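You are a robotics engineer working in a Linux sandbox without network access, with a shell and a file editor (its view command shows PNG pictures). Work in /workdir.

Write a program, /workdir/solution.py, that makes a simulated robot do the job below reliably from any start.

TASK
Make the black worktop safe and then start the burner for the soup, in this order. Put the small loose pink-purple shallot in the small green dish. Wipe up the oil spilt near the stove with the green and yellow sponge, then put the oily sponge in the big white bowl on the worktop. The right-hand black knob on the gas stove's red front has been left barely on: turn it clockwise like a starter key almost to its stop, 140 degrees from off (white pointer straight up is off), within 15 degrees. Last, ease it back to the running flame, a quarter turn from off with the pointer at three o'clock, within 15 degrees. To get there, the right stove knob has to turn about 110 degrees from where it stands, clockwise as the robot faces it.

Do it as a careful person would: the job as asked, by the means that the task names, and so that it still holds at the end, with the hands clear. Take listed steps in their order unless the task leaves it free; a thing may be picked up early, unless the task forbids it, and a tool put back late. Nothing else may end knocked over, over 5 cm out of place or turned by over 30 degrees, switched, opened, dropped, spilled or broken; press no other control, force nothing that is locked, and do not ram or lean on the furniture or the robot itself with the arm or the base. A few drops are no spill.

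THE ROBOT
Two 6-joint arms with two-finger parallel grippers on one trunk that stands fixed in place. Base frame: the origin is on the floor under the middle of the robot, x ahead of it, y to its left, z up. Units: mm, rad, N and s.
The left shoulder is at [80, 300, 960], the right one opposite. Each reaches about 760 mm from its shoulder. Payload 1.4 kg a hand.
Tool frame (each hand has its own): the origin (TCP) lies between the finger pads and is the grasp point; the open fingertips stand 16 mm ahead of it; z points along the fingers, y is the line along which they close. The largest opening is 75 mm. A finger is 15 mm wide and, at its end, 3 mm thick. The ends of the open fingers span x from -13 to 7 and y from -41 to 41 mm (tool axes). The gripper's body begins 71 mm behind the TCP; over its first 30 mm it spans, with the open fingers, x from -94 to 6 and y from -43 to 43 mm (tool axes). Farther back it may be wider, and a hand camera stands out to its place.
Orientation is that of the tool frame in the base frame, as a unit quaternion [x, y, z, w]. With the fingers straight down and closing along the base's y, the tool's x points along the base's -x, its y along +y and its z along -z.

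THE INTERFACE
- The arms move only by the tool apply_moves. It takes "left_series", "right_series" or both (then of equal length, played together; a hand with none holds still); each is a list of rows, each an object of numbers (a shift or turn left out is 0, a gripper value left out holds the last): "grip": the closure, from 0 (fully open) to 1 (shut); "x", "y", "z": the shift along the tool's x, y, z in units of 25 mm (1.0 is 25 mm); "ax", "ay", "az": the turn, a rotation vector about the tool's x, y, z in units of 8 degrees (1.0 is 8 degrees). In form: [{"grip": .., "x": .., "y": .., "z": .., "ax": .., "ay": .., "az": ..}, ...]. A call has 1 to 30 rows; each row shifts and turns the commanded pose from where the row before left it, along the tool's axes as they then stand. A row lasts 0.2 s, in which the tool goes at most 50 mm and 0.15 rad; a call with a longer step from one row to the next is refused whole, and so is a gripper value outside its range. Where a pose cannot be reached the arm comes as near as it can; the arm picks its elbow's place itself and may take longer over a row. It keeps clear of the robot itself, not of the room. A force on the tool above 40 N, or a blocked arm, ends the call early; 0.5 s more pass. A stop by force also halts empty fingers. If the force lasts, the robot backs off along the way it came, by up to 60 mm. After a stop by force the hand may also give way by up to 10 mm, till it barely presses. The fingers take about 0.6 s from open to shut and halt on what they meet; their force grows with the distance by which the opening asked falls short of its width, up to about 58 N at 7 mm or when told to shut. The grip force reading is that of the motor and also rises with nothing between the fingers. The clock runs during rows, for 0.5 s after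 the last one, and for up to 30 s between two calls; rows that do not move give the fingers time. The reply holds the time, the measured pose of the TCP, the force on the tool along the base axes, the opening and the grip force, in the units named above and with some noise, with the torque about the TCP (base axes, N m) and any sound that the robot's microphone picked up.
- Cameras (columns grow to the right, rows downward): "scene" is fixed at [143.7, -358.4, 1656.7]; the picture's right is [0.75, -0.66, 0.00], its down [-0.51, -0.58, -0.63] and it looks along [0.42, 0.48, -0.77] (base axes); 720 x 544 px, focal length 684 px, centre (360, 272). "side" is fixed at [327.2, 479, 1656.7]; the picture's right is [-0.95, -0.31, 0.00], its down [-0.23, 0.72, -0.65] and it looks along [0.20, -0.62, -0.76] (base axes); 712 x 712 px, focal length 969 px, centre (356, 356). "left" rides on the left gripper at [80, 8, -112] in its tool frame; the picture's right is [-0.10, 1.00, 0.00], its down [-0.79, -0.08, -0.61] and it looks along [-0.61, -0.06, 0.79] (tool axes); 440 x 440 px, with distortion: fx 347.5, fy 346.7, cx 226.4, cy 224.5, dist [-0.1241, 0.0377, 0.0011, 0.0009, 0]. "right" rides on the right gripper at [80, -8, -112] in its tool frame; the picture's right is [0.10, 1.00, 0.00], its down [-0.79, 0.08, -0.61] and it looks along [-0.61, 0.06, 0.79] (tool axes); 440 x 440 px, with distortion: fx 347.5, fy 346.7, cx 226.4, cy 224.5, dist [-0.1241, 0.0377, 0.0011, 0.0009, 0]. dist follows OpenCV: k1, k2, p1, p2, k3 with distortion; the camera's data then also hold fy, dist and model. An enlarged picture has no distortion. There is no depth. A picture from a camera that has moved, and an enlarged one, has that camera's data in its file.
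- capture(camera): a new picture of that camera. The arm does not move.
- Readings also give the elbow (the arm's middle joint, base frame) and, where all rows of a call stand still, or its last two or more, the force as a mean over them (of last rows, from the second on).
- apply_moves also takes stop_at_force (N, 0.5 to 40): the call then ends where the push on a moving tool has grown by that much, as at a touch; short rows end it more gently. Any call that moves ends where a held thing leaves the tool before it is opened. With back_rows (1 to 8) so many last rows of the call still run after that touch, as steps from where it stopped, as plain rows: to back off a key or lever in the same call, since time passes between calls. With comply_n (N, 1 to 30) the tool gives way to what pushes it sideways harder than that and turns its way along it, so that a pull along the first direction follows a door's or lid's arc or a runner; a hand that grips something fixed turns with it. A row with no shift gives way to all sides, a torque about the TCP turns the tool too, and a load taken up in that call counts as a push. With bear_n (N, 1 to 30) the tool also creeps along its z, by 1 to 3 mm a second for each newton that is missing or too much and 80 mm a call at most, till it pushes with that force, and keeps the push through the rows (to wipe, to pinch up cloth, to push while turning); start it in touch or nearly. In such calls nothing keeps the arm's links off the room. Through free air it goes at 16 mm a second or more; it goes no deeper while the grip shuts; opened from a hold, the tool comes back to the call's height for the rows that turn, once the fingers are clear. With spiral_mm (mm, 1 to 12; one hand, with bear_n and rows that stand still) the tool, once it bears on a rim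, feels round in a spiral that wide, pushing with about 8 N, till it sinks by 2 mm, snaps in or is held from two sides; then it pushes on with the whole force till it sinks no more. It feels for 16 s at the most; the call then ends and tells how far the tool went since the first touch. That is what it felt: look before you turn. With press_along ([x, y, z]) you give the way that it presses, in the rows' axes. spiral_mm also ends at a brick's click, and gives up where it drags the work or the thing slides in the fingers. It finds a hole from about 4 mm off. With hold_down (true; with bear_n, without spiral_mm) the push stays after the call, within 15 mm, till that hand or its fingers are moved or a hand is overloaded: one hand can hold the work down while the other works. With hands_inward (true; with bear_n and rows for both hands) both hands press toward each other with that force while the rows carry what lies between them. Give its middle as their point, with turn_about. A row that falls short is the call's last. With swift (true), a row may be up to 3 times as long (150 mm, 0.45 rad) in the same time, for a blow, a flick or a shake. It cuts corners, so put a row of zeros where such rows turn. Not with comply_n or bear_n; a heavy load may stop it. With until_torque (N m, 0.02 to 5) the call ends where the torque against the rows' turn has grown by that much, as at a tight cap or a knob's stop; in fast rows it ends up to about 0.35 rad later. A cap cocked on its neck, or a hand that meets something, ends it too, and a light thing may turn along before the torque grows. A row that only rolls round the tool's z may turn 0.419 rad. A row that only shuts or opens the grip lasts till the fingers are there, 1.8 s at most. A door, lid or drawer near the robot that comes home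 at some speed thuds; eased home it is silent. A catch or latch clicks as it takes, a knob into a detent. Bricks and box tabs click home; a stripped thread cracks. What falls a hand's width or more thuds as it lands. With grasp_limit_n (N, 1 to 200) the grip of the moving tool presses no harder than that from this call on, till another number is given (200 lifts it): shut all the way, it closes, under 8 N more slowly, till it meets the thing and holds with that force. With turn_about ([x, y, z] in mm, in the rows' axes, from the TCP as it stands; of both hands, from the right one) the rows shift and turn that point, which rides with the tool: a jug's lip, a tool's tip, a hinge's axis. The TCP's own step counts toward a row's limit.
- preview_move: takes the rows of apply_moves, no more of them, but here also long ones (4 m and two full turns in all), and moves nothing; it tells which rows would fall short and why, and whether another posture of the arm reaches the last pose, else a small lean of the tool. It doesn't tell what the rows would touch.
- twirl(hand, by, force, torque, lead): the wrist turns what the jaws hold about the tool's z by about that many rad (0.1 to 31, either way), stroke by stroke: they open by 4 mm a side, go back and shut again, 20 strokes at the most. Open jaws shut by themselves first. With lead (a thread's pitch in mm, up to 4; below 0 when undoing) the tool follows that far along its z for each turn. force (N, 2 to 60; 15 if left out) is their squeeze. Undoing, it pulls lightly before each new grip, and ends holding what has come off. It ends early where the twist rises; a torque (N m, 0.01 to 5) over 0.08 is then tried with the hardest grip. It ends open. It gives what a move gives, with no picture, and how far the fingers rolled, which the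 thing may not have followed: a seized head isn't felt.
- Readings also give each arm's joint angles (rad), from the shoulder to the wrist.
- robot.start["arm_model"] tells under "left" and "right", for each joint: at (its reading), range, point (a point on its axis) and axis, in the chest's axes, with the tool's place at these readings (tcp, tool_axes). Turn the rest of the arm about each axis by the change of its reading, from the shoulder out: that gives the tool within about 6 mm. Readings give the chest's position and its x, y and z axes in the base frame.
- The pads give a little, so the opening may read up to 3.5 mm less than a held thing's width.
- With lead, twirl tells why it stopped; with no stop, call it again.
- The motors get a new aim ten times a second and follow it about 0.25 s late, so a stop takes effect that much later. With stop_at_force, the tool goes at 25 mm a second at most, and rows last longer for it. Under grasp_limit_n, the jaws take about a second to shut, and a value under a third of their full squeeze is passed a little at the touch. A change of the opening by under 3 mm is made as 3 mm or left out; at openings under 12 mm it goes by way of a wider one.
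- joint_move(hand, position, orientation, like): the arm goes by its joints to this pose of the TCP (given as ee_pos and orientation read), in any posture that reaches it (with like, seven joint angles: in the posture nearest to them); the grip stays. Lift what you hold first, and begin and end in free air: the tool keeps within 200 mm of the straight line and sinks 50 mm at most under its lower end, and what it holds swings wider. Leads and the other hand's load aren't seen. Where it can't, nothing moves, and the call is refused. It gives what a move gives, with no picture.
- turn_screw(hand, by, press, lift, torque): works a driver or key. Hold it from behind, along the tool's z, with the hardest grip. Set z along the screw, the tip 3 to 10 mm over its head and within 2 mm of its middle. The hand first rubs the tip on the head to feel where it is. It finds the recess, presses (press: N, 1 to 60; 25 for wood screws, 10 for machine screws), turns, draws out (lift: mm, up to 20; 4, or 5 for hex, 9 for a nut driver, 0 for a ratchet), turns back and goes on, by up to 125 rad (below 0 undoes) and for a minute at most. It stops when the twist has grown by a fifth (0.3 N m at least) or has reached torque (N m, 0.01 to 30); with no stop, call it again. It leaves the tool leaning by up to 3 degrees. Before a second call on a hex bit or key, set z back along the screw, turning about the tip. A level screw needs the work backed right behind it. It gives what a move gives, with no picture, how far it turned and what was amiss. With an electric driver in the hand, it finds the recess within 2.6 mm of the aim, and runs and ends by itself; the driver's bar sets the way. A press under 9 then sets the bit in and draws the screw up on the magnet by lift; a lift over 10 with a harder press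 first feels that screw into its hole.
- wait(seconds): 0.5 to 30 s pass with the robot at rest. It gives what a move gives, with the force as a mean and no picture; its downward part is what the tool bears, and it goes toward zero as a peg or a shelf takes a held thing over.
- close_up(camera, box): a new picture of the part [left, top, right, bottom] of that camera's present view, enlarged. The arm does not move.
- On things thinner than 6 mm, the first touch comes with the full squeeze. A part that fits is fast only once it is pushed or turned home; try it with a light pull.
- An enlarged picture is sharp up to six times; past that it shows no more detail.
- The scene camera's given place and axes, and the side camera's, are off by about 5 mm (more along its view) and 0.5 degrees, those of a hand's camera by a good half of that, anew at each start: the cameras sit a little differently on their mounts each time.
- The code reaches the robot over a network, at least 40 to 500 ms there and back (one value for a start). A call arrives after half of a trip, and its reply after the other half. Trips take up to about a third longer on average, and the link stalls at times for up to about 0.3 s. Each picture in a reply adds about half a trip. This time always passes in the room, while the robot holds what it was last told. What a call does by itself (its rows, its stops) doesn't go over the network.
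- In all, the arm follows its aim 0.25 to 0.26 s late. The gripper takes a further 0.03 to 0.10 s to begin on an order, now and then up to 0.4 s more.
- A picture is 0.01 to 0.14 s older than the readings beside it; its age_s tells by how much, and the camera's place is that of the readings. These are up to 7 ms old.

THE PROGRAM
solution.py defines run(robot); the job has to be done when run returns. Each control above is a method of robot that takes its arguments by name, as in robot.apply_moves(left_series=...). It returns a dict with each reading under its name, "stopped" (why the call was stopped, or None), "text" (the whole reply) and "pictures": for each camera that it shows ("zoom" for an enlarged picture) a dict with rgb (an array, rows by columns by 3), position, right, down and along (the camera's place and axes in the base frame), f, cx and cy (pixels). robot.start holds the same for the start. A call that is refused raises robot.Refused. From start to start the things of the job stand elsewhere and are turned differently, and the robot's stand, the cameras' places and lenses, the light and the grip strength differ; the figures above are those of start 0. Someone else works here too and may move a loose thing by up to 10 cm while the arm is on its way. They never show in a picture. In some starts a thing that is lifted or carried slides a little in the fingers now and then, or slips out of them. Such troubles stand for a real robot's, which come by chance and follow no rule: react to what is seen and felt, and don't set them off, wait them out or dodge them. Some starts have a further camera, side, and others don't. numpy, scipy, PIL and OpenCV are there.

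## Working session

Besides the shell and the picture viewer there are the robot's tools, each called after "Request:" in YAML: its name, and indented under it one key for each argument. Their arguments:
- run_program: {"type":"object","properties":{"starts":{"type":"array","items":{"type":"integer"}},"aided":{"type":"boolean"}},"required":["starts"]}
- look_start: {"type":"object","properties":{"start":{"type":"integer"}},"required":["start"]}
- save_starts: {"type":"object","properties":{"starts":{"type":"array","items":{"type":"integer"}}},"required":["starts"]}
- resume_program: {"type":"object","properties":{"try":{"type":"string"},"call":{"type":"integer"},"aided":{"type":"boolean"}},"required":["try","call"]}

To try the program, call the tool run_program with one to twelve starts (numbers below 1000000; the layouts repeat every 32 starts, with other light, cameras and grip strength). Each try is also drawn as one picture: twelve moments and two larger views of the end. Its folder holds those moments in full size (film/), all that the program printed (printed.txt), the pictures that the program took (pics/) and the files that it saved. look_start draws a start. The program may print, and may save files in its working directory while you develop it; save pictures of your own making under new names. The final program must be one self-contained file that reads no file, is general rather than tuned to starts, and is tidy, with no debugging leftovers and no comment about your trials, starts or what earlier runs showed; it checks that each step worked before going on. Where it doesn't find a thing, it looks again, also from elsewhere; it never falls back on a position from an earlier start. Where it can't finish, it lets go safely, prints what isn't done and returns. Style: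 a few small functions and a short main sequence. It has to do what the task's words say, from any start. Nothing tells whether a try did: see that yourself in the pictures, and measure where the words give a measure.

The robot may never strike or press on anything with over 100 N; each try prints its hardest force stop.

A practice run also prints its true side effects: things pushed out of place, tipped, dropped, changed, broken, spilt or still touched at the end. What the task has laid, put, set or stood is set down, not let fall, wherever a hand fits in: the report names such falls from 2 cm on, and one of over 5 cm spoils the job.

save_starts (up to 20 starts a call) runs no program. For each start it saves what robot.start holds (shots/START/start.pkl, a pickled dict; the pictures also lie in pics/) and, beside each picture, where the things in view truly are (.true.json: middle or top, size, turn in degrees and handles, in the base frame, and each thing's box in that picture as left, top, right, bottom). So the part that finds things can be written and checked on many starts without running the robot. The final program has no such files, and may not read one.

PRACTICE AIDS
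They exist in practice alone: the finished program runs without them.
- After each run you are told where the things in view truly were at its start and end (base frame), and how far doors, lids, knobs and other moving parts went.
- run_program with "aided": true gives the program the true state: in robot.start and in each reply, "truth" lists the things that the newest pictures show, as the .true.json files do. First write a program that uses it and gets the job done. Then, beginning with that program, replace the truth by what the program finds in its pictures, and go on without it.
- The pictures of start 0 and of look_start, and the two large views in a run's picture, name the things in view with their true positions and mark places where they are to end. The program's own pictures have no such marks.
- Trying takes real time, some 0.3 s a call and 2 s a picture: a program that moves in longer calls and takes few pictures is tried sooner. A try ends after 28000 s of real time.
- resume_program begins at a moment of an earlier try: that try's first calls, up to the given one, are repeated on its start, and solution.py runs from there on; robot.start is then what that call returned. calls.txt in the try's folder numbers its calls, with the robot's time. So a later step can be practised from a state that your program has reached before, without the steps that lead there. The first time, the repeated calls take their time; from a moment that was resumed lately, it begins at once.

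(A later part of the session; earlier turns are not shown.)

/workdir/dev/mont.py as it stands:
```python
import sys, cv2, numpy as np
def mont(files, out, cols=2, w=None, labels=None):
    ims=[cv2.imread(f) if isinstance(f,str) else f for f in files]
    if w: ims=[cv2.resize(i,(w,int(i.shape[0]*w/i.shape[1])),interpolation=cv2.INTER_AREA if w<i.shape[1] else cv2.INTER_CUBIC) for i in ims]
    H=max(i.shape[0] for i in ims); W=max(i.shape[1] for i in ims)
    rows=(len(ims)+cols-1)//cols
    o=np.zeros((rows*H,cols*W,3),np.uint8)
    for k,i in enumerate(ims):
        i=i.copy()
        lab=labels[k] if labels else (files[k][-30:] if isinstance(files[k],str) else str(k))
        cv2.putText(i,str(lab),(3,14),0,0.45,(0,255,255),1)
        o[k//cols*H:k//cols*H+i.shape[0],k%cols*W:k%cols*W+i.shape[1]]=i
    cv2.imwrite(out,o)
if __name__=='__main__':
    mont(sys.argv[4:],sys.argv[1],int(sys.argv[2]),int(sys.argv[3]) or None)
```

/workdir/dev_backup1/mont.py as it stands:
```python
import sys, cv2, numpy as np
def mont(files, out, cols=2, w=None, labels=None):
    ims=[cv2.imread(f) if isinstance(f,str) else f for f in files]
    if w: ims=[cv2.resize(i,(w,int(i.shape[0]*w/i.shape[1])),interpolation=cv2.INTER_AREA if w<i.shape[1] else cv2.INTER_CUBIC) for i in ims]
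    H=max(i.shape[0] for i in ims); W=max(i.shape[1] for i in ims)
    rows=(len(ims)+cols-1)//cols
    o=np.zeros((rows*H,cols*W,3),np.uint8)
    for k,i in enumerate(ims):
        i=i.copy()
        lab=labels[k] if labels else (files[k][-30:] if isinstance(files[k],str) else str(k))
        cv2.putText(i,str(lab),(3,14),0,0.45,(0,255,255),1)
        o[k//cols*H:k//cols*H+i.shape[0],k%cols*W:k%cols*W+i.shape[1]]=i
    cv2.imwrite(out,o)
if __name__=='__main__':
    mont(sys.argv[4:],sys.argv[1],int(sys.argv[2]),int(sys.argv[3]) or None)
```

Request:
run_program:
  starts: [0,2,3,30]
  aided: true

```text
start 0: the program ran to its end; ended at 327 s after 145 calls; force stops 0; side effects: none; picture: runs/009_start0/film.png
truly, at the start (base frame, mm): shallot middle [527.0, -100.0, 833.0], turned -33.0 degrees; sauce dish middle [645.0, -208.0, 831.0], turned -10.0 degrees; sponge middle [535.0, -196.0, 836.0]; noodle bowl middle [720.0, -50.0, 862.0], turned -90.0 degrees; right stove knob middle [603.0, 190.0, 892.0], turned to 30.0 degrees (shut 0.0, open 150.0); pot holder cloth middle [545.0, 265.0, 821.0], its own corners [[501.0, 367.0, 821.0], [492.0, 167.0, 821.0], [591.0, 163.0, 822.0], [600.0, 362.0, 821.0]], 100% lying open; bag of garlic middle [553.0, -380.0, 860.0], turned -90.0 degrees; lotus seed jar middle [610.0, -462.0, 885.0], turned -71.0 degrees; hand cream tube middle [560.0, -530.0, 935.0], turned -80.0 degrees; stove rag middle [546.0, 537.0, 821.0], its own corners [[479.0, 627.0, 821.0], [514.0, 431.0, 821.0], [612.0, 447.0, 822.0], [577.0, 644.0, 821.0]], 100% lying open; rice sack middle [290.0, -410.0, 597.0], turned -90.0 degrees; fermented tofu jar middle [637.0, -536.0, 870.0], turned -90.0 degrees; candied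 fruit tin middle [730.0, -380.0, 895.0], turned -80.0 degrees; bag of bags middle [449.0, -441.0, 601.0], turned -90.0 degrees; lime soda can middle [550.0, -630.0, 885.0], turned -75.0 degrees; bag of rice crackers middle [731.0, -380.0, 1020.0], turned -80.0 degrees
truly, at the end (base frame, mm): shallot middle [646.0, -213.0, 839.0], turned -40.0 degrees; sauce dish middle [645.0, -208.0, 831.0], turned -10.0 degrees; sponge middle [537.0, -198.0, 836.0]; noodle bowl middle [720.0, -50.0, 862.0], turned -90.0 degrees; right stove knob middle [603.0, 190.0, 892.0], turned to 30.0 degrees (shut 0.0, open 150.0); pot holder cloth middle [545.0, 265.0, 821.0], its own corners [[501.0, 367.0, 821.0], [492.0, 167.0, 821.0], [591.0, 163.0, 822.0], [600.0, 362.0, 821.0]], 100% lying open; bag of garlic middle [553.0, -380.0, 860.0], turned -90.0 degrees; lotus seed jar middle [610.0, -462.0, 885.0], turned -71.0 degrees; hand cream tube middle [560.0, -530.0, 935.0], turned -80.0 degrees; bag of rice crackers middle [731.0, -380.0, 1020.0], turned -80.0 degrees; stove rag middle [546.0, 537.0, 821.0], its own corners [[479.0, 627.0, 821.0], [514.0, 431.0, 821.0], [612.0, 447.0, 822.0], [577.0, 644.0, 821.0]], 100% lying open; spatula middle [765.0, -190.0, 968.0], turned -90.0 degrees; candied fruit tin middle [730.0, -380.0, 895.0], turned -80.0 degrees; spatula middle [775.0, -190.0, 975.0], turned -90.0 degrees; spatula middle [785.0, -190.0, 982.0], turned -90.0 degrees; fermented tofu jar middle [637.0, -536.0, 870.0], turned -90.0 degrees
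truly, parts that move: right stove knob turns from 0 (shut) to 150 (open) degrees: 30 at the start, 30 to 30 on the way, 30 at the end
Trying again, as the right arm was stopped: stopped in row 12 (right hand): the arm was blocked; the commanded pose is now the measured one.
Trying again, as the right arm was stopped: stopped in row 12 (right hand): the arm was blocked; the commanded pose is now the measured one.
Trying again, as the right arm was stopped: stopped in row 12 (right hand): the arm was blocked; the commanded pose is now the measured one.
Trying again, as the right arm was stopped: stopped in row 12 (right hand): the arm was blocked; the commanded pose is now the measured one.
Trying again, as the right arm was stopped: stopped in row 12 (right hand): the arm was blocked; the commanded pose is now the measured one.
Stopped, as the right arm was stopped: stopped in row 12 (right hand): the arm was blocked; the commanded pose is now the measured one.  Not done: wipe up oil, put sponge in bowl, start burner.

start 2: the program ran to its end; ended at 303 s after 139 calls; force stops 0; side effects: none; picture: runs/009_start2/film.png
truly, at the start (base frame, mm): shallot middle [609.0, -147.0, 833.0], turned 100.0 degrees; sauce dish middle [730.0, -250.0, 831.0], turned -90.0 degrees; sponge middle [585.0, -239.0, 836.0]; noodle bowl middle [770.0, -100.0, 862.0], turned -90.0 degrees; right stove knob middle [653.0, 140.0, 892.0], turned to 30.0 degrees (shut 0.0, open 150.0); pot holder cloth middle [595.0, 215.0, 821.0], its own corners [[551.0, 317.0, 821.0], [542.0, 117.0, 821.0], [641.0, 113.0, 822.0], [650.0, 312.0, 821.0]], 100% lying open; bag of garlic middle [603.0, -430.0, 860.0], turned -90.0 degrees; stove rag middle [596.0, 487.0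, 821.0], its own corners [[529.0, 577.0, 821.0], [564.0, 381.0, 821.0], [662.0, 397.0, 822.0], [627.0, 594.0, 821.0]], 100% lying open; rice sack middle [340.0, -460.0, 597.0], turned -90.0 degrees; tan hand towel middle [286.0, 593.0, 800.0], its own corners [[159.0, 619.0, 714.0], [356.0, 487.0, 713.0], [443.0, 623.0, 824.0], [244.0, 750.0, 823.0]], 64% lying open; lotus seed jar middle [660.0, -512.0, 885.0], turned -71.0 degrees; hand cream tube middle [610.0, -580.0, 935.0], turned -80.0 degrees; bag of bags middle [499.0, -491.0, 601.0], turned -90.0 degrees; left stove knob middle [653.0, 610.0, 892.0], turned to 0.0 degrees (shut 0.0, open 150.0); candied fruit tin middle [780.0, -430.0, 895.0], turned -80.0 degrees; fermented tofu jar middle [687.0, -586.0, 870.0], turned -90.0 degrees
truly, at the end (base frame, mm): shallot middle [720.0, -248.0, 838.0], turned 92.0 degrees; sauce dish middle [730.0, -250.0, 831.0], turned -90.0 degrees; sponge middle [584.0, -240.0, 836.0]; noodle bowl middle [770.0, -100.0, 862.0], turned -90.0 degrees; right stove knob middle [653.0, 140.0, 892.0], turned to 30.0 degrees (shut 0.0, open 150.0); pot holder cloth middle [595.0, 215.0, 821.0], its own corners [[551.0, 317.0, 821.0], [542.0, 117.0, 821.0], [641.0, 113.0, 822.0], [650.0, 312.0, 821.0]], 100% lying open; bag of garlic middle [603.0, -430.0, 860.0], turned -90.0 degrees; stove rag middle [596.0, 487.0, 821.0], its own corners [[529.0, 577.0, 821.0], [564.0, 381.0, 821.0], [662.0, 397.0, 822.0], [627.0, 594.0, 821.0]], 100% lying open; lotus seed jar middle [660.0, -512.0, 885.0], turned -71.0 degrees; hand cream tube middle [610.0, -580.0, 935.0], turned -80.0 degrees; tan hand towel middle [286.0, 593.0, 800.0], its own corners [[159.0, 619.0, 714.0], [356.0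, 487.0, 713.0], [443.0, 623.0, 824.0], [244.0, 750.0, 823.0]], 64% lying open; spatula middle [815.0, -240.0, 968.0], turned -90.0 degrees; bag of rice crackers middle [781.0, -430.0, 1020.0], turned -80.0 degrees; spatula middle [825.0, -240.0, 975.0], turned -90.0 degrees; candied fruit tin middle [780.0, -430.0, 895.0], turned -80.0 degrees; spatula middle [835.0, -240.0, 982.0], turned -90.0 degrees
truly, parts that move: right stove knob turns from 0 (shut) to 150 (open) degrees: 30 at the start, 30 to 30 on the way, 30 at the end; left stove knob turns from 0 (shut) to 150 (open) degrees: 0 at the start, 0 to 0 on the way, 0 at the end
Trying again, as the right arm was stopped: stopped in row 12 (right hand): the arm was blocked; the commanded pose is now the measured one.
Trying again, as the right arm was stopped: stopped in row 12 (right hand): the arm was blocked; the commanded pose is now the measured one.
Trying again, as the right arm was stopped: stopped in row 12 (right hand): the arm was blocked; the commanded pose is now the measured one.
Trying again, as the right arm was stopped: stopped in row 12 (right hand): the arm was blocked (hand on something outside); the commanded pose is now the measured one.
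Trying again, as the right arm was stopped: stopped in row 12 (right hand): the arm was blocked (hand on something outside); the commanded pose is now the measured one.
Stopped, as the right arm was stopped: stopped in row 12 (right hand): the arm was blocked; the commanded pose is now the measured one.  Not done: wipe up oil, put sponge in bowl, start burner.

start 3: the program ran to its end; ended at 388 s after 291 calls; force stops 0; side effects: bench sponge was laid on the spill, not wiped over it; picture: runs/009_start3/film.png
truly, at the start (base frame, mm): shallot middle [557.0, -167.0, 833.0], turned -78.0 degrees; sauce dish middle [730.0, -200.0, 831.0], turned -90.0 degrees; sponge middle [600.0, -251.0, 836.0]; noodle bowl middle [770.0, -50.0, 862.0], turned -90.0 degrees; right stove knob middle [653.0, 190.0, 892.0], turned to 30.0 degrees (shut 0.0, open 150.0); pot holder cloth middle [595.0, 265.0, 821.0], its own corners [[551.0, 367.0, 821.0], [542.0, 167.0, 821.0], [641.0, 163.0, 822.0], [650.0, 362.0, 821.0]], 100% lying open; bag of garlic middle [603.0, -380.0, 860.0], turned -90.0 degrees; rice sack middle [340.0, -410.0, 597.0], turned -90.0 degrees; lotus seed jar middle [660.0, -462.0, 885.0], turned -71.0 degrees; hand cream tube middle [610.0, -530.0, 935.0], turned -80.0 degrees; stove rag middle [596.0, 537.0, 821.0], its own corners [[529.0, 627.0, 821.0], [564.0, 431.0, 821.0], [662.0, 447.0, 822.0], [627.0, 644.0, 821.0]], 100% lying open; bag of bags middle [499.0, -441.0, 601.0], turned -90.0 degrees; tan hand towel middle [286.0, 643.0, 800.0], its own corners [[159.0, 669.0, 714.0], [356.0, 537.0, 713.0], [443.0, 673.0, 824.0], [244.0, 800.0, 823.0]], 64% lying open; fermented tofu jar middle [687.0, -536.0, 870.0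], turned -90.0 degrees; lime soda can middle [600.0, -630.0, 885.0], turned -75.0 degrees; candied fruit tin middle [780.0, -380.0, 895.0], turned -80.0 degrees
truly, at the end (base frame, mm): shallot middle [744.0, -203.0, 839.0], turned -85.0 degrees; sauce dish middle [730.0, -201.0, 831.0], turned -91.0 degrees; sponge middle [600.0, -251.0, 836.0]; noodle bowl middle [770.0, -50.0, 862.0], turned -90.0 degrees; right stove knob middle [653.0, 190.0, 892.0], turned to 30.0 degrees (shut 0.0, open 150.0); pot holder cloth middle [595.0, 265.0, 821.0], its own corners [[551.0, 367.0, 821.0], [542.0, 167.0, 821.0], [641.0, 163.0, 822.0], [650.0, 362.0, 821.0]], 100% lying open; bag of garlic middle [603.0, -380.0, 860.0], turned -90.0 degrees; lotus seed jar middle [660.0, -462.0, 885.0], turned -71.0 degrees; hand cream tube middle [610.0, -530.0, 935.0], turned -80.0 degrees; stove rag middle [596.0, 537.0, 821.0], its own corners [[529.0, 627.0, 821.0], [564.0, 431.0, 821.0], [662.0, 447.0, 822.0], [627.0, 644.0, 821.0]], 100% lying open; bag of rice crackers middle [781.0, -380.0, 1020.0], turned -80.0 degrees; spatula middle [815.0, -190.0, 968.0], turned -90.0 degrees; candied fruit tin middle [780.0, -380.0, 895.0], turned -80.0 degrees; spatula middle [825.0, -190.0, 975.0], turned -90.0 degrees; spatula middle [835.0, -190.0, 982.0], turned -90.0 degrees; fermented tofu jar middle [687.0, -536.0, 870.0], turned -90.0 degrees
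truly, parts that move: right stove knob turns from 0 (shut) to 150 (open) degrees: 30 at the start, 30 to 30 on the way, 30 at the end
Trying again, as the sponge does not stay in its place.
Trying again, as the sponge does not stay in its place.
Trying again, as the sponge does not stay in its place.
Trying again, as the sponge does not stay in its place.
Trying again, as the sponge does not stay in its place.
Stopped, as the sponge does not stay in its place.  Not done: wipe up oil, put sponge in bowl, start burner.

start 30: the program ran to its end; ended at 401 s after 173 calls; force stops 0; side effects: none; picture: runs/009_start30/film.png
truly, at the start (base frame, mm): shallot middle [593.0, -193.0, 833.0], turned 144.0 degrees; sauce dish middle [680.0, -250.0, 831.0], turned -90.0 degrees; sponge middle [554.0, -297.0, 836.0]; noodle bowl middle [720.0, -100.0, 862.0], turned -90.0 degrees; right stove knob middle [603.0, 140.0, 892.0], turned to 30.0 degrees (shut 0.0, open 150.0); pot holder cloth middle [545.0, 215.0, 821.0], its own corners [[501.0, 317.0, 821.0], [492.0, 117.0, 821.0], [591.0, 113.0, 822.0], [600.0, 312.0, 821.0]], 100% lying open; bag of garlic middle [553.0, -430.0, 860.0], turned -90.0 degrees; stove rag middle [546.0, 487.0, 821.0], its own corners [[479.0, 577.0, 821.0], [514.0, 381.0, 821.0], [612.0, 397.0, 822.0], [577.0, 594.0, 821.0]], 100% lying open; lotus seed jar middle [610.0, -512.0, 885.0], turned -71.0 degrees; hand cream tube middle [560.0, -580.0, 935.0], turned -80.0 degrees; rice sack middle [290.0, -460.0, 597.0], turned -90.0 degrees; tan hand towel middle [236.0, 593.0, 800.0], its own corners [[109.0, 619.0, 714.0], [306.0, 487.0, 713.0], [393.0, 623.0, 824.0], [194.0, 750.0, 823.0]], 64% lying open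; candied fruit tin middle [730.0, -430.0, 895.0], turned -80.0 degrees; left stove knob middle [603.0, 610.0, 892.0], turned to 0.0 degrees (shut 0.0, open 150.0); fermented tofu jar middle [637.0, -586.0, 870.0], turned -90.0 degrees; bag of bags middle [449.0, -491.0, 601.0], turned -90.0 degrees
truly, at the end (base frame, mm): shallot middle [682.0, -249.0, 839.0], turned 138.0 degrees; sauce dish middle [680.0, -250.0, 831.0], turned -90.0 degrees; sponge middle [559.0, -289.0, 852.0]; noodle bowl middle [720.0, -100.0, 862.0], turned -90.0 degrees; right stove knob middle [603.0, 140.0, 892.0], turned to 30.0 degrees (shut 0.0, open 150.0); pot holder cloth middle [545.0, 215.0, 821.0], its own corners [[501.0, 317.0, 821.0], [492.0, 117.0, 821.0], [591.0, 113.0, 822.0], [600.0, 312.0, 821.0]], 100% lying open; bag of garlic middle [553.0, -430.0, 860.0], turned -90.0 degrees; stove rag middle [546.0, 487.0, 821.0], its own corners [[479.0, 577.0, 821.0], [514.0, 381.0, 821.0], [612.0, 397.0, 822.0], [577.0, 594.0, 821.0]], 100% lying open; lotus seed jar middle [610.0, -512.0, 885.0], turned -71.0 degrees; hand cream tube middle [560.0, -580.0, 935.0], turned -80.0 degrees; spatula middle [765.0, -240.0, 968.0], turned -90.0 degrees; spatula middle [775.0, -240.0, 975.0], turned -90.0 degrees; bag of rice crackers middle [731.0, -430.0, 1020.0], turned -80.0 degrees; candied fruit tin middle [730.0, -430.0, 895.0], turned -80.0 degrees; spatula middle [785.0, -240.0, 982.0], turned -90.0 degrees; small pot middle [795.0, 150.0, 1025.0], turned -80.0 degrees
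truly, parts that move: right stove knob turns from 0 (shut) to 150 (open) degrees: 30 at the start, 30 to 30 on the way, 30 at the end; left stove knob turns from 0 (shut) to 150 (open) degrees: 0 at the start, 0 to 0 on the way, 0 at the end
Trying again, as some oil is left.
Trying again, as some oil is left.
Trying again, as some oil is left.
Trying again, as some oil is left.
Trying again, as some oil is left.
Stopped, as some oil is left.  Not done: wipe up oil, put sponge in bowl, start burner.
```

```bash
cd /workdir/runs/009_start0 && ls | head -20 && grep -n "> wipe " log.txt | head -3; grep -n "> wipe$" log.txt | head; awk '/> take_sponge/{f=1} f' log.txt | cut -c1-260 | head -60
```

```text
calls.txt
film
film.png
log.txt
oil009.png
oil010.png
oil011.png
pics
printed.txt
solution.py
v000.jpg
v001.jpg
v002.jpg
v003.jpg
v004.jpg
v005.jpg
v006.jpg
v007.jpg
v008.jpg
v009.jpg
95:> wipe
121:> wipe
155:> wipe
190:> wipe
220:> wipe
250:> wipe
> take_sponge
> find sponge
> look_at [ 536.5 -192.3  841. ] 344.5 0
  #40 t=67.2 r n=11  p=[437.0, -214.8, 1031.1] F=[1.6, 0.3, -0.3] T=[0.0, -0.05, 0.02] w=74.5 g=0.1  
    view 12 r [ 1.   2.7  1.7  0.4  1.1 -0.6] spo*[ 536 -194    6]d[2 2] dis*[ 645 -205]d[1 3] bow*[712 -48]d[-7  2]
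    best [ 517.1 -196.5  843. ] head 7 tilt 50 reach 68 gap 68 True
  #42 t=69.3 r n=4 {'grasp_limit_n': 200} p=[437.0, -214.9, 1031.2] F=[2.4, 0.9, -0.1] T=[0.03, -0.01, 0.04] w=74.5 g=0.0  
> close_in sponge
    best [ 517.1 -196.5  843. ] head 7 tilt 50 reach 68 gap 68 True
  #43 t=73.7 r n=18  p=[468.0, -203.7, 918.3] F=[-0.4, -0.7, 0.9] T=[0.01, 0.03, 0.04] w=74.5 g=0.1  
  #44 t=75.2 r n=4  p=[467.2, -204.2, 909.3] F=[-0.4, -0.6, 1.8] T=[-0.02, 0.02, -0.01] w=74.5 g=0.0  
    view 13 r [ 0.1  2.7  1.8  0.2 -1.2 -4.9] spo*[ 537 -192    6]d[2 3] dis[ 645 -204]d[1 4] bow[712 -46]d[-7  3]
  #46 t=78.0 r n=8  p=[497.1, -196.4, 881.3] F=[-3.2, -0.8, 1.4] T=[-0.04, 0.02, -0.04] w=74.5 g=0.0  
  #47 t=79.4 r n=3  p=[500.9, -196.5, 884.8] F=[-3.3, -0.5, -0.8] T=[-0.02, 0.01, -0.02] w=74.5 g=0.1  
    view 14 r [-0.1  2.4  1.4 -0.2 -0.2 -5.8] spo*[ 537 -193    6]d[2 2] dis[ 645 -205]d[1 3] bow[713 -47]d[-6  2]
  #49 t=82.0 r n=7  p=[517.3, -193.7, 850.5] F=[-4.3, -0.3, 0.8] T=[-0.05, 0.05, -0.01] w=74.5 g=0.1  
  #50 t=83.4 r n=3  p=[518.5, -195.1, 849.8] F=[-3.7, 1.1, 1.5] T=[0.0, 0.03, -0.04] w=74.5 g=0.0  
    view 15 r [-0.4  3.6  1.7  0.6 -0.2 -5.2] spo*[ 536 -193    6]d[2 2] dis[ 645 -205]d[0 3] bow[713 -48]d[-7  2]
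> take sponge 18
  #52 t=89.2 r n=4 {'grasp_limit_n': 18} p=[523.1, -194.3, 854.0] F=[-1.2, 0.1, 1.9] T=[0.01, 0.11, 0.02] w=28.8 g=12.0  
      TRUTH sponge [ 539 -195  838]
  #53 t=90.9 r n=5  p=[518.3, -195.7, 871.3] F=[-0.6, 0.0, -2.7] T=[0.03, -0.05, -0.02] w=24.8 g=13.7  
      TRUTH sponge [ 534 -196  852]
  #54 t=92.5 r n=4  p=[521.6, -194.4, 882.2] F=[-0.7, -0.4, -1.8] T=[-0.04, 0.03, 0.03] w=24.8 g=14.4  
      TRUTH sponge [ 538 -195  863]
> wipe
    best [547.   48.4 844.6] head 15 tilt 49 reach 67 gap 77 True
  #55 t=95.4 r n=11  p=[560.5, -36.8, 903.3] F=[-3.1, -2.9, -0.3] T=[0.0, -0.07, 0.09] w=24.8 g=14.3  
      TRUTH sponge [580 -40 883]
  #56 t=96.8 r n=3  p=[554.8, -35.1, 891.1] F=[-2.0, -0.9, 0.5] T=[0.04, -0.07, 0.03] w=24.8 g=14.6  
      TRUTH sponge [574 -39 870]
  #57 t=98.7 r n=6  p=[554.3, -36.6, 861.6] F=[-0.1, 0.9, 1.7] T=[-0.05, 0.05, -0.02] w=24.8 g=14.3  
      TRUTH sponge [572 -40 841]
  #58 t=101.1 r n=8 {'bear_n': 6, 'press_along': [0.8, 0.01, 0.61]} p=[559.1, -33.7, 855.6] F=[-4.3, -1.8, 6.0] T=[-0.03, 0.08, 0.04] w=24.8 g=15.3  
      TRUTH sponge [577 -37 838]
  #59 t=107.8 r n=30 {'bear_n': 6, 'press_along': [0.8, 0.01, 0.61]} p=[550.1, 13.6, 847.2] F=[-1.9, -7.2, 9.7] T=[-0.07, 0.06, 0.11] w=25.2 g=17.4  
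      TRUTH sponge [574   1 836]
  #60 t=114.6 r n=30 {'bear_n': 6, 'press_along': [0.8, 0.01, 0.61]} p=[569.2, 49.6, 849.4] F=[5.0, -0.5, 6.7] T=[-0.18, 0.04, -0.05] w=25.2 g=16.8  
      TRUTH sponge [596  36 837]
  #61 t=118.2 r n=12 {'bear_n': 6, 'press_along': [0.8, 0.01, 0.61]} p=[589.3, 4.1, 861.6] F=[0.5, 1.3, 0.2] T=[0.15, -0.02, 0.07] w=24.8 g=15.4 stopped in row 12 (right hand): the arm was blocked; the commanded pose is now the measured one stops so far: 1 | s
      TRUTH sponge [609   7 846]
!! Trying again, as the right arm was stopped: stopped in row 12 (right hand): the arm was blocked; the commanded pose is now the measured one.
> recover
> leave_knob
  #62 t=119.8 r n=4  p=[585.3, 0.6, 864.9] F=[0.1, -0.5, -1.6] T=[0.11, 0.03, 0.03] w=24.8 g=14.6  stops so far: 1
      TRUTH sponge [605   3 847]
  #63 t=121.3 r n=4  p=[586.1, 0.6, 874.4] F=[1.7, 1.6, -3.0] T=[0.06, 0.01, 0.0] w=24.8 g=14.0  stops so far: 1
      TRUTH sponge [606   3 855]
  #64 t=122.7 r n=3  p=[589.8, 3.0, 885.9] F=[3.2, 2.6, -1.0] T=[-0.05, 0.01, 0.02] w=24.8 g=14.1  stops so far: 1
      TRUTH sponge [610   5 867]
> wipe_up_oil
> wipe
    best [547.   48.4 844.6] head 15 tilt 49 reach 67 gap 77 True
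  #65 t=124.9 r n=7  p=[585.4, 0.6, 937.8] F=[-0.8, 0.2, -2.4] T=[-0.04, 0.04, 0.03] w=24.8 g=14.6  stops so far: 1
      TRUTH sponge [605   4 918]
  #66 t=126.2 r n=3  p=[591.3, 3.9, 950.6] F=[0.7, 0.8, -1.8] T=[-0.02, 0.0, 0.06] w=24.8 g=14.4  stops so far: 1
      TRUTH sponge [611   7 932]
  #67 t=127.6 r n=3  p=[591.3, 2.7, 949.9] F=[0.4, -0.8, -0.6] T=[0.05, -0.05, 0.05] w=24.8 g=14.5  stops so far: 1
      TRUTH sponge [612   5 931]
  #68 t=129.5 r n=6  p=[553.3, -37.2, 946.9] F=[0.8, -0.8, -2.8] T=[0.06, -0.03, -0.01] w=24.8 g=14.6  stops so far: 1
```

```bash
cd /workdir/runs/009_start3 && awk '/> take_sponge/{f=1} f' log.txt | grep -v "^  #" | cut -c1-220 | head -40
```

```text
> take_sponge
> find sponge
> look_at [ 602.4 -250.6  841. ] 344.5 0
    view 12 r [-0.5  2.1 -1.4  0.2  0.2 -0.6] spo*[ 602 -250    4]d[2 0] dis*[ 730 -199]d[0 1] bow*[761 -51]d[-8 -2] gar*[ 604 -381]d[ 2 -2]
    best [ 582.4 -252.3  843. ] head 5 tilt 50 reach 74 gap 37 True
> close_in sponge
    best [ 582.4 -252.3  843. ] head 5 tilt 50 reach 74 gap 37 True
    view 13 r [-0.   1.9 -1.9 -0.6 -0.6 -4.1] spo*[ 602 -250    4]d[3 1] dis[ 730 -198]d[0 2] bow[762 -50]d[-7 -1] gar*[ 604 -377]d[2 3]
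    view 14 r [ 0.1  1.7 -1.9 -0.6 -0.6 -4.5] spo*[ 602 -250    4]d[3 1] dis[ 730 -199]d[1 2] bow[762 -51]d[-7 -1] gar[ 604 -377]d[1 3]
    view 15 r [ 0.2  1.6 -1.9 -0.6 -0.6 -4.8] spo*[ 582 -251   -1]d[-18   0] dis[ 730 -199]d[0 2] bow[762 -51]d[-7 -1] gar[ 604 -377]d[1 3]
    best [ 562.2 -251.   843. ] head -1 tilt 50 reach 74 gap 42 True
    view 16 r [ 0.3  1.7 -2.2 -0.8 -1.2 -5. ] spo*[ 601 -251    3]d[ 2 -1] dis[ 730 -198]d[1 2] bow[762 -50]d[-7 -1] gar*[ 604 -376]d[1 4]
    best [ 582.  -253.1  843. ] head 3 tilt 50 reach 76 gap 32 True
    view 17 r [ 0.5  1.7 -2.6 -0.8 -0.6 -4.8] spo*[ 601 -253    3]d[ 2 -2] dis[ 730 -199]d[1 1] bow[763 -51]d[-7 -2] gar*[ 603 -376]d[1 3]
    view 18 r [ 0.5  1.6 -2.5 -1.  -0.6 -4.9] spo*[ 602 -253    3]d[ 2 -2] dis[ 730 -199]d[1 1] bow[763 -51]d[-7 -2] gar[ 603 -376]d[1 4]
    view 19 r [ 0.6  1.6 -2.5 -0.9 -0.7 -5. ] spo*[ 581 -264    0]d[-19 -13] dis[ 730 -199]d[1 1] bow[763 -51]d[-7 -2] gar[ 603 -376]d[1 4]
    best [ 561.4 -263.7  843. ] head -1 tilt 50 reach 74 gap 29 True
    view 20 r [ 0.6  1.6 -2.6 -0.9 -1.1 -5. ] spo*[ 601 -251    3]d[ 2 -1] dis[ 730 -199]d[1 1] bow[763 -51]d[-6 -2] gar*[ 603 -376]d[0 4]
    best [ 581.9 -252.9  843. ] head 3 tilt 50 reach 76 gap 32 True
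    view 21 r [ 0.7  1.6 -3.1 -0.7 -0.4 -4.8] spo*[ 601 -253    2]d[ 2 -2] dis[ 730 -200]d[1 1] bow[763 -52]d[-6 -3] gar*[ 602 -376]d[-1  3]
    view 22 r [ 0.6  1.6 -2.9 -1.  -0.7 -4.8] spo*[ 602 -252    3]d[ 2 -2] dis[ 730 -200]d[1 1] bow[763 -52]d[-6 -2] gar[ 602 -376]d[0 4]
    view 23 r [ 0.7  1.5 -2.9 -0.9 -0.7 -5. ] spo*[ 581 -263   -1]d[-19 -13] dis[ 730 -200]d[1 1] bow[763 -52]d[-6 -2] gar[ 602 -376]d[0 4]
!! Trying again, as the sponge does not stay in its place.
> recover
> leave_knob
> wipe_up_oil
> take_sponge
> find sponge
> look_at [ 581.3 -263.7  841.1] 344.5 0
    view 24 r [ -0.2   2.5  -3.9 -10.2  -4.1  -1.6] spo*[ 586 -259    1]d[-13  -9] dis*[ 713 -215]d[-17 -15] bow*[754 -70]d[-15 -21] gar*[ 583 -385]d[-19  -6]
    best [ 566.9 -260.6  843.1] head 2 tilt 50 reach 73 gap 33 True
> close_in sponge
    best [ 566.9 -260.6  843.1] head 2 tilt 50 reach 73 gap 33 True
    view 25 r [  0.2   2.   -4.3 -12.9  -5.6  -4.8] spo*[ 588 -258    2]d[-11  -8] dis[ 716 -214]d[-14 -13] bow[757 -69]d[-12 -19] gar*[ 585 -382]d[-17  -3]
    view 26 r [  0.3   1.7  -3.3 -13.6  -6.9  -4.8] spo*[ 589 -257    2]d[-11  -7] dis[ 716 -211]d[-14 -11] bow[755 -65]d[-14 -16] gar[ 587 -381]d[-16  -2]
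    view 27 r [  0.8   1.6  -3.3 -13.5  -7.   -4.8] spo*[ 569 -262   -8]d[-30 -12] dis[ 716 -212]d[-14 -11] bow[756 -66]d[-13 -16] gar[ 586 -381]d[-16  -1]
    best [ 550.  -259.7  843.1] head -8 tilt 50 reach 75 gap 37 True
    view 28 r [  0.8   1.5  -3.4 -13.   -6.9  -4.4] spo*[ 589 -258    1]d[-10  -8] dis[ 716 -212]d[-14 -11] bow[756 -66]d[-13 -16] gar*[ 586 -381]d[-16  -1]
    best [ 569.7 -259.5  843. ] head 2 tilt 50 reach 76 gap 30 True
    view 29 r [  0.9   1.6  -3.6 -13.   -6.2  -4.7] spo*[ 589 -259    1]d[-10  -8] dis[ 716 -212]d[-13 -12] bow[757 -66]d[-12 -17] gar*[ 586 -381]d[-17  -1]
```

```bash
cd /workdir/runs && rm -f ../dev/m1.png; python3 ../dev/mont.py ../dev/m1.png 3 400 009_start3/v014.jpg 009_start3/v015.jpg 009_start3/v019.jpg 009_start0/v014.jpg 009_start0/v015.jpg 009_start30/v015.jpg; grep -h "blocked" 009_start0/log.txt 009_start2/log.txt | grep "#" | cut -c1-330 | sed 's/{.*}//' ; cat 009_start0/calls.txt | sed -n 58,63p | cut -c1-300
```

```text
  #61 t=118.2 r n=12  p=[589.3, 4.1, 861.6] F=[0.5, 1.3, 0.2] T=[0.15, -0.02, 0.07] w=24.8 g=15.4 stopped in row 12 (right hand): the arm was blocked; the commanded pose is now the measured one stops so far: 1 | stopped in row 12 (right hand): the arm was blocked; the commanded pose
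  #75 t=154.1 r n=12  p=[588.3, 4.7, 861.3] F=[-0.5, 0.5, 0.4] T=[0.1, -0.01, 0.11] w=24.8 g=14.7 stopped in row 12 (right hand): the arm was blocked; the commanded pose is now the measured one stops so far: 2 | stopped in row 12 (right hand): the arm was blocked; the commanded pose 
  #90 t=191.3 r n=12  p=[588.7, 5.6, 861.4] F=[-1.4, -0.3, 1.1] T=[0.1, 0.0, 0.09] w=24.8 g=15.1 stopped in row 12 (right hand): the arm was blocked; the commanded pose is now the measured one stops so far: 3 | stopped in row 12 (right hand): the arm was blocked; the commanded pose i
  #102 t=224.6 r n=12  p=[589.3, 5.8, 861.4] F=[-0.8, -0.2, 0.5] T=[0.14, 0.0, 0.06] w=24.8 g=14.9 stopped in row 12 (right hand): the arm was blocked; the commanded pose is now the measured one stops so far: 4 | stopped in row 12 (right hand): the arm was blocked; the commanded pos
  #114 t=258.2 r n=12  p=[588.7, 4.0, 861.4] F=[-1.8, -1.1, 0.8] T=[0.13, 0.0, 0.07] w=24.8 g=15.1 stopped in row 12 (right hand): the arm was blocked; the commanded pose is now the measured one stops so far: 5 | stopped in row 12 (right hand): the arm was blocked; the commanded pose
  #127 t=293.1 r n=12  p=[589.2, 4.8, 861.4] F=[-1.2, 0.0, 0.3] T=[0.09, 0.04, 0.06] w=24.8 g=14.3 stopped in row 12 (right hand): the arm was blocked; the commanded pose is now the measured one stops so far: 6 | stopped in row 12 (right hand): the arm was blocked; the commanded pos
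  #65 t=115.5 r n=12  p=[649.3, -55.7, 848.9] F=[-1.4, 0.5, 2.5] T=[-0.03, 0.23, 0.0] w=25.3 g=16.3 stopped in row 12 (right hand): the arm was blocked; the commanded pose is now the measured one stops so far: 1 | stopped in row 12 (right hand): the arm was blocked; the commanded po
  #77 t=147.3 r n=12  p=[649.5, -54.6, 849.5] F=[-0.1, -0.5, 2.4] T=[0.01, 0.17, 0.08] w=25.3 g=16.2 stopped in row 12 (right hand): the arm was blocked; the commanded pose is now the measured one stops so far: 2 | stopped in row 12 (right hand): the arm was blocked; the commanded p
  #89 t=179.3 r n=12  p=[649.8, -54.7, 848.7] F=[-2.1, -0.8, 3.3] T=[0.01, 0.22, 0.01] w=25.3 g=15.9 stopped in row 12 (right hand): the arm was blocked; the commanded pose is now the measured one stops so far: 3 | stopped in row 12 (right hand): the arm was blocked; the commanded p
  #102 t=212.3 r n=12  p=[649.3, -53.1, 849.1] F=[-1.7, -0.1, 2.6] T=[-0.04, 0.28, 0.02] w=25.3 g=15.6 stopped in row 12 (right hand): the arm was blocked (hand on something outside); the commanded pose is now the measured one stops so far: 4 | stopped in row 12 (right hand): the ar
  #114 t=244.1 r n=12  p=[650.0, -55.2, 849.0] F=[-1.7, -0.1, 2.2] T=[-0.11, 0.29, 0.07] w=25.3 g=15.8 stopped in row 12 (right hand): the arm was blocked (hand on something outside); the commanded pose is now the measured one stops so far: 5 | stopped in row 12 (right hand): the ar
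  #126 t=276.1 r n=12  p=[649.2, -53.3, 849.2] F=[-3.6, -0.8, 3.0] T=[-0.02, 0.24, 0.03] w=25.3 g=15.5 stopped in row 12 (right hand): the arm was blocked; the commanded pose is now the measured one stops so far: 6 | stopped in row 12 (right hand): the arm was blocked; the commande
58 101.1 s apply_moves
59 107.8 s apply_moves
60 114.6 s apply_moves
61 118.2 s apply_moves
62 119.8 s apply_moves
63 121.3 s apply_moves
```

View /workdir/dev/m1.png

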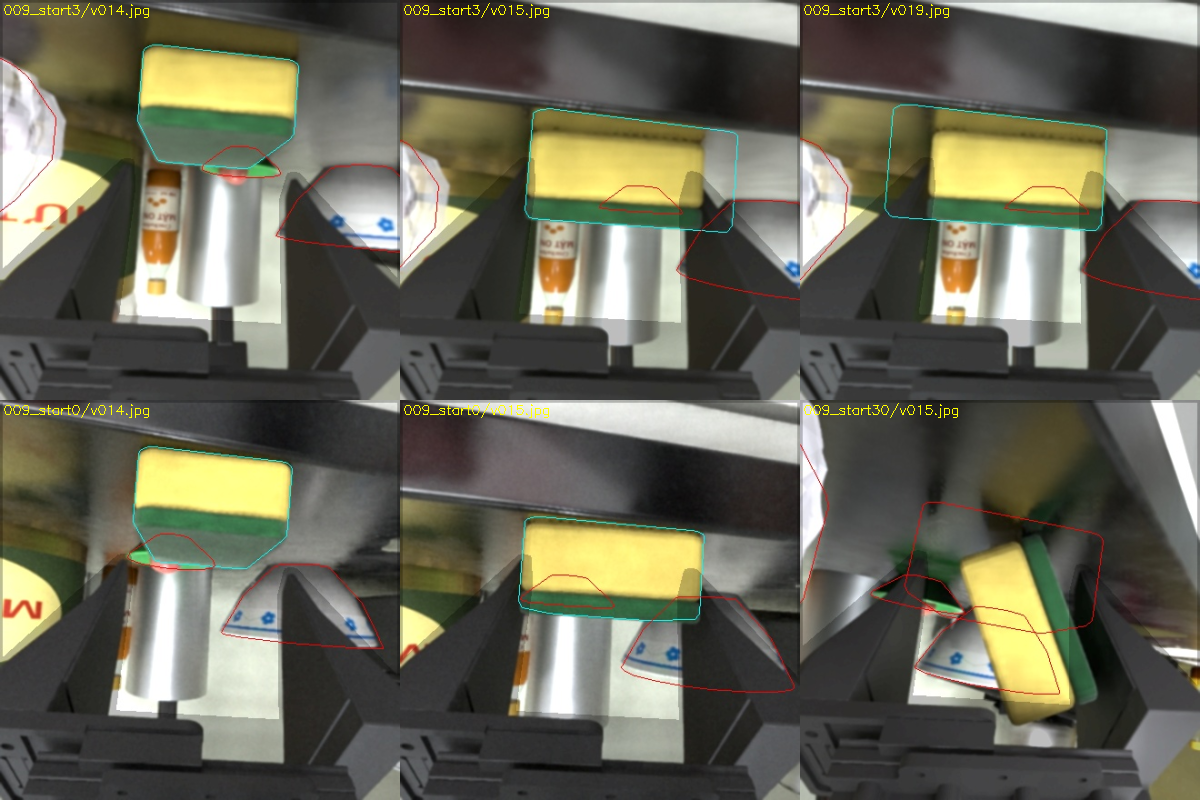

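```bash
cd /workdir/runs && awk '/> take_sponge/{f=1} f' 009_start30/log.txt | cut -c1-200 | sed 's/{.*}//' | head -42; echo; grep -h "bear_n" 008_start0/log.txt | cut -c1-200 | sed 's/{.*}//' | head -8; grep -h "blocked" 009_start0/log.txt | grep "#" | head -1 | cut -c200-700
```

```text
> take_sponge
> find sponge
> look_at [ 558.  -294.6  841. ] 344.5 0
  #37 t=55.3 r n=13  p=[454.9, -294.4, 1030.2] F=[5.3, 0.5, 2.9] T=[0.02, 0.03, 0.05] w=74.7 g=0.0  
    view 12 r [-0.6  3.3  0.1  0.7  1.8 -4.1] spo*[ 558 -296   49]d[4 1] dis*[ 681 -248]d[2 2] bow*[714 -99]d[-5  1] gar*[ 557 -424]d[5 5]
    best [ 551.8 -303.8  843. ] head 43 tilt 45 reach 53 gap 16 True
  #39 t=57.0 r n=4  p=[454.9, -294.4, 1030.2] F=[5.4, -0.5, 1.4] T=[0.02, 0.04, 0.07] w=74.7 g=0.0  
> close_in sponge
    best [ 551.8 -303.8  843. ] head 43 tilt 45 reach 53 gap 16 True
  #40 t=60.2 r n=13  p=[513.7, -343.4, 921.3] F=[0.7, 0.2, 2.5] T=[-0.01, 0.05, -0.07] w=74.7 g=0.1  
  #41 t=61.4 r n=3  p=[513.2, -339.6, 908.5] F=[-3.7, 1.7, 0.6] T=[-0.06, 0.02, -0.03] w=74.7 g=0.1  
    view 13 r [-0.1  3.8 -0.3  1.6  1.1 -7.3] spo*[ 557 -295   49]d[4 1] dis[ 680 -247]d[1 2] bow[714 -98]d[-6  1] gar[ 556 -424]d[4 6]
  #43 t=63.8 r n=8  p=[535.9, -314.4, 888.9] F=[-4.9, 1.6, 0.4] T=[0.05, 0.02, 0.07] w=74.7 g=0.2  
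  #44 t=65.0 r n=3  p=[539.7, -315.5, 887.5] F=[-5.2, 0.8, 0.2] T=[0.02, 0.01, 0.02] w=74.7 g=0.0  
    view 14 r [ 0.2  3.9  0.6  2.8 -0.1 -8.8] spo*[ 557 -295   50]d[3 2] dis[ 680 -246]d[0 4] bow[712 -97]d[-7  3] gar[ 557 -423]d[4 6]
  #46 t=67.2 r n=7  p=[553.1, -301.6, 863.1] F=[-1.9, -0.9, 4.3] T=[0.01, 0.14, 0.04] w=74.7 g=0.1  
      TRUTH sponge [ 555 -293  842]
  #47 t=68.6 r n=4  p=[548.4, -302.1, 849.5] F=[-0.8, -0.4, 3.8] T=[0.05, 0.28, 0.05] w=74.7 g=0.0  
      TRUTH sponge [ 548 -281  855]
    view 15 r [ 0.2  3.9  0.6  2.7 -0.1 -8.7] spo[ 557 -295   50]d[  9 -14] dis[ 680 -246]d[0 4] bow[712 -97]d[-7  3] gar[ 557 -423]d[4 6]
> take sponge 18
  #49 t=73.9 r n=4  p=[547.5, -303.5, 847.1] F=[-1.6, -0.5, 2.3] T=[0.08, 0.08, 0.03] w=22.2 g=14.0  
      TRUTH sponge [ 558 -289  853]
  #50 t=75.7 r n=6  p=[543.5, -303.5, 867.3] F=[0.0, -0.6, -1.7] T=[0.02, -0.01, 0.02] w=21.5 g=14.1  
      TRUTH sponge [ 554 -289  871]
  #51 t=77.0 r n=4  p=[546.8, -303.9, 882.6] F=[0.0, 0.2, -2.7] T=[-0.01, -0.01, -0.01] w=21.5 g=14.2  
      TRUTH sponge [ 557 -289  886]
> wipe
    best [554.7   3.  840.6] head 15 tilt 45 reach 71 gap 72 True
  #52 t=79.3 r n=8  p=[547.4, -303.8, 949.2] F=[0.6, 0.3, -2.3] T=[-0.01, 0.0, -0.01] w=21.5 g=13.7  
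      TRUTH sponge [ 557 -289  953]
  #53 t=82.6 r n=14  p=[558.1, -80.5, 966.2] F=[-5.1, -3.1, -0.7] T=[0.03, -0.04, 0.04] w=21.5 g=14.7  
      TRUTH sponge [576 -79 969]
  #54 t=84.4 r n=6  p=[560.6, -78.5, 892.4] F=[0.3, -0.8, 2.1] T=[-0.01, 0.03, 0.06] w=21.5 g=14.3  
      TRUTH sponge [579 -78 896]
  #55 t=86.4 r n=7  p=[558.5, -80.2, 858.6] F=[0.1, 0.4, 1.4] T=[-0.05, 0.04, 0.02] w=21.5 g=14.0  
      TRUTH sponge [576 -79 862]
  #56 t=89.0 r n=8  p=[561.5, -78.5, 848.4] F=[-3.1, -1.8, 4.9] T=[-0.05, 0.17, 0.04] w=21.5 g=14.2  
      TRUTH sponge [579 -77 853]
  #57 t=95.6 r n=30  p=[555.6, -32.4, 846.2] F=[1.2, -6.4, 8.0] T=[-0.06, 0.11, 0.1] w=19.2 g=14.7  
      TRUTH sponge [577 -39 854]
  #58 t=102.2 r n=30  p=[569.2, -5.2, 847.1] F=[3.3, 0.3, 7.5] T=[-0.16, 0.0, -0.18] w=18.5 g=16.7  

  #62 t=105.0 r n=6  p=[567.9, -25.5, 852.9] F=[0.0, 0.3, 6.1] T=[-0.06, 0.12, 0.06] w=27.0 g=15.1  
  #63 t=111.8 r n=30  p=[574.0, 38.5, 846.6] F=[-4.8, -9.8, 8.2] T=[-0.03, 0.05, 0.17] w=27.0 g=16.4  
  #64 t=114.9 r n=12  p=[582.7, 5.6, 844.8] F=[1.1, 6.9, 8.1] T=[0.0, 0.2, -0.09] w=27.0 g=16.6  
  #78 t=139.7 r n=6  p=[561.0, -29.2, 852.2] F=[-1.2, -1.2, 5.6] T=[-0.03, 0.12, 0.03] w=27.0 g=15.4  
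  #79 t=146.5 r n=30  p=[572.9, 28.8, 846.3] F=[-2.4, -7.5, 7.8] T=[-0.08, 0.06, 0.14] w=27.4 g=16.8  
  #80 t=150.0 r n=14  p=[576.3, 8.0, 844.4] F=[1.7, 7.0, 7.8] T=[0.01, 0.18, -0.12] w=27.0 g=16.6  
he commanded pose is now the measured one stops so far: 1 | stopped in row 12 (right hand): the arm was blocked; the commanded pose is now the measured one
```

```bash
cd /workdir/runs/009_start30 && ls oil*; grep -n "view .* l \|oil cells" log.txt | cut -c1-200 | head -16; rm -f ../../dev/m1.png; python3 ../../dev/mont.py ../../dev/m1.png 4 320 v010.jpg v016.jpg v017.jpg v018.jpg oil010.png oil016.png oil017.png oil018.png
```

```text
oil009.png
oil010.png
oil011.png
oil016.png
oil017.png
oil018.png
oil019.png
oil020.png
oil021.png
oil022.png
oil023.png
oil024.png
oil025.png
oil026.png
oil027.png
56:    oil cells 579
60:    oil cells 1129
64:    oil cells 1033
126:    view 16 l [ 1.5  0.9 -0.5 -2.4  1.  -0.5] dis[ 681 -247]d[2 3] bow*[714 -98]d[-6  2] gar[ 558 -424]d[5 6]
127:    oil cells 993
130:    view 17 l [ 1.4  1.3 -0.4 -2.3  0.9 -1.3] dis[ 681 -247]d[2 3] bow*[714 -98]d[-6  2] gar[ 558 -424]d[5 6]
131:    oil cells 2165
167:    view 18 l [ 1.4  0.8 -0.3 -2.3  0.1 -0.7] dis[ 681 -246]d[2 3] bow*[714 -97]d[-6  2] gar[ 558 -423]d[6 6]
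168:    oil cells 1297
171:    view 19 l [ 1.3  1.3 -0.1 -2.4  0.3 -1.4] dis[ 681 -246]d[2 3] bow*[714 -97]d[-5  2] gar[ 558 -423]d[6 6]
172:    oil cells 1926
208:    view 20 l [ 1.3  0.9  0.  -2.4 -0.4 -0.7] dis[ 682 -246]d[2 4] bow*[714 -97]d[-5  3] gar[ 558 -423]d[6 7]
209:    oil cells 1186
212:    view 21 l [ 1.2  1.3  0.2 -2.6  0.  -1.6] dis[ 682 -246]d[2 4] bow*[714 -97]d[-5  3] gar[ 558 -423]d[6 6]
213:    oil cells 2183
255:    view 22 l [ 1.1  0.9  0.1 -2.7 -0.5 -1. ] dis[ 682 -246]d[2 4] bow*[714 -97]d[-5  3] gar[ 558 -423]d[6 7]
```

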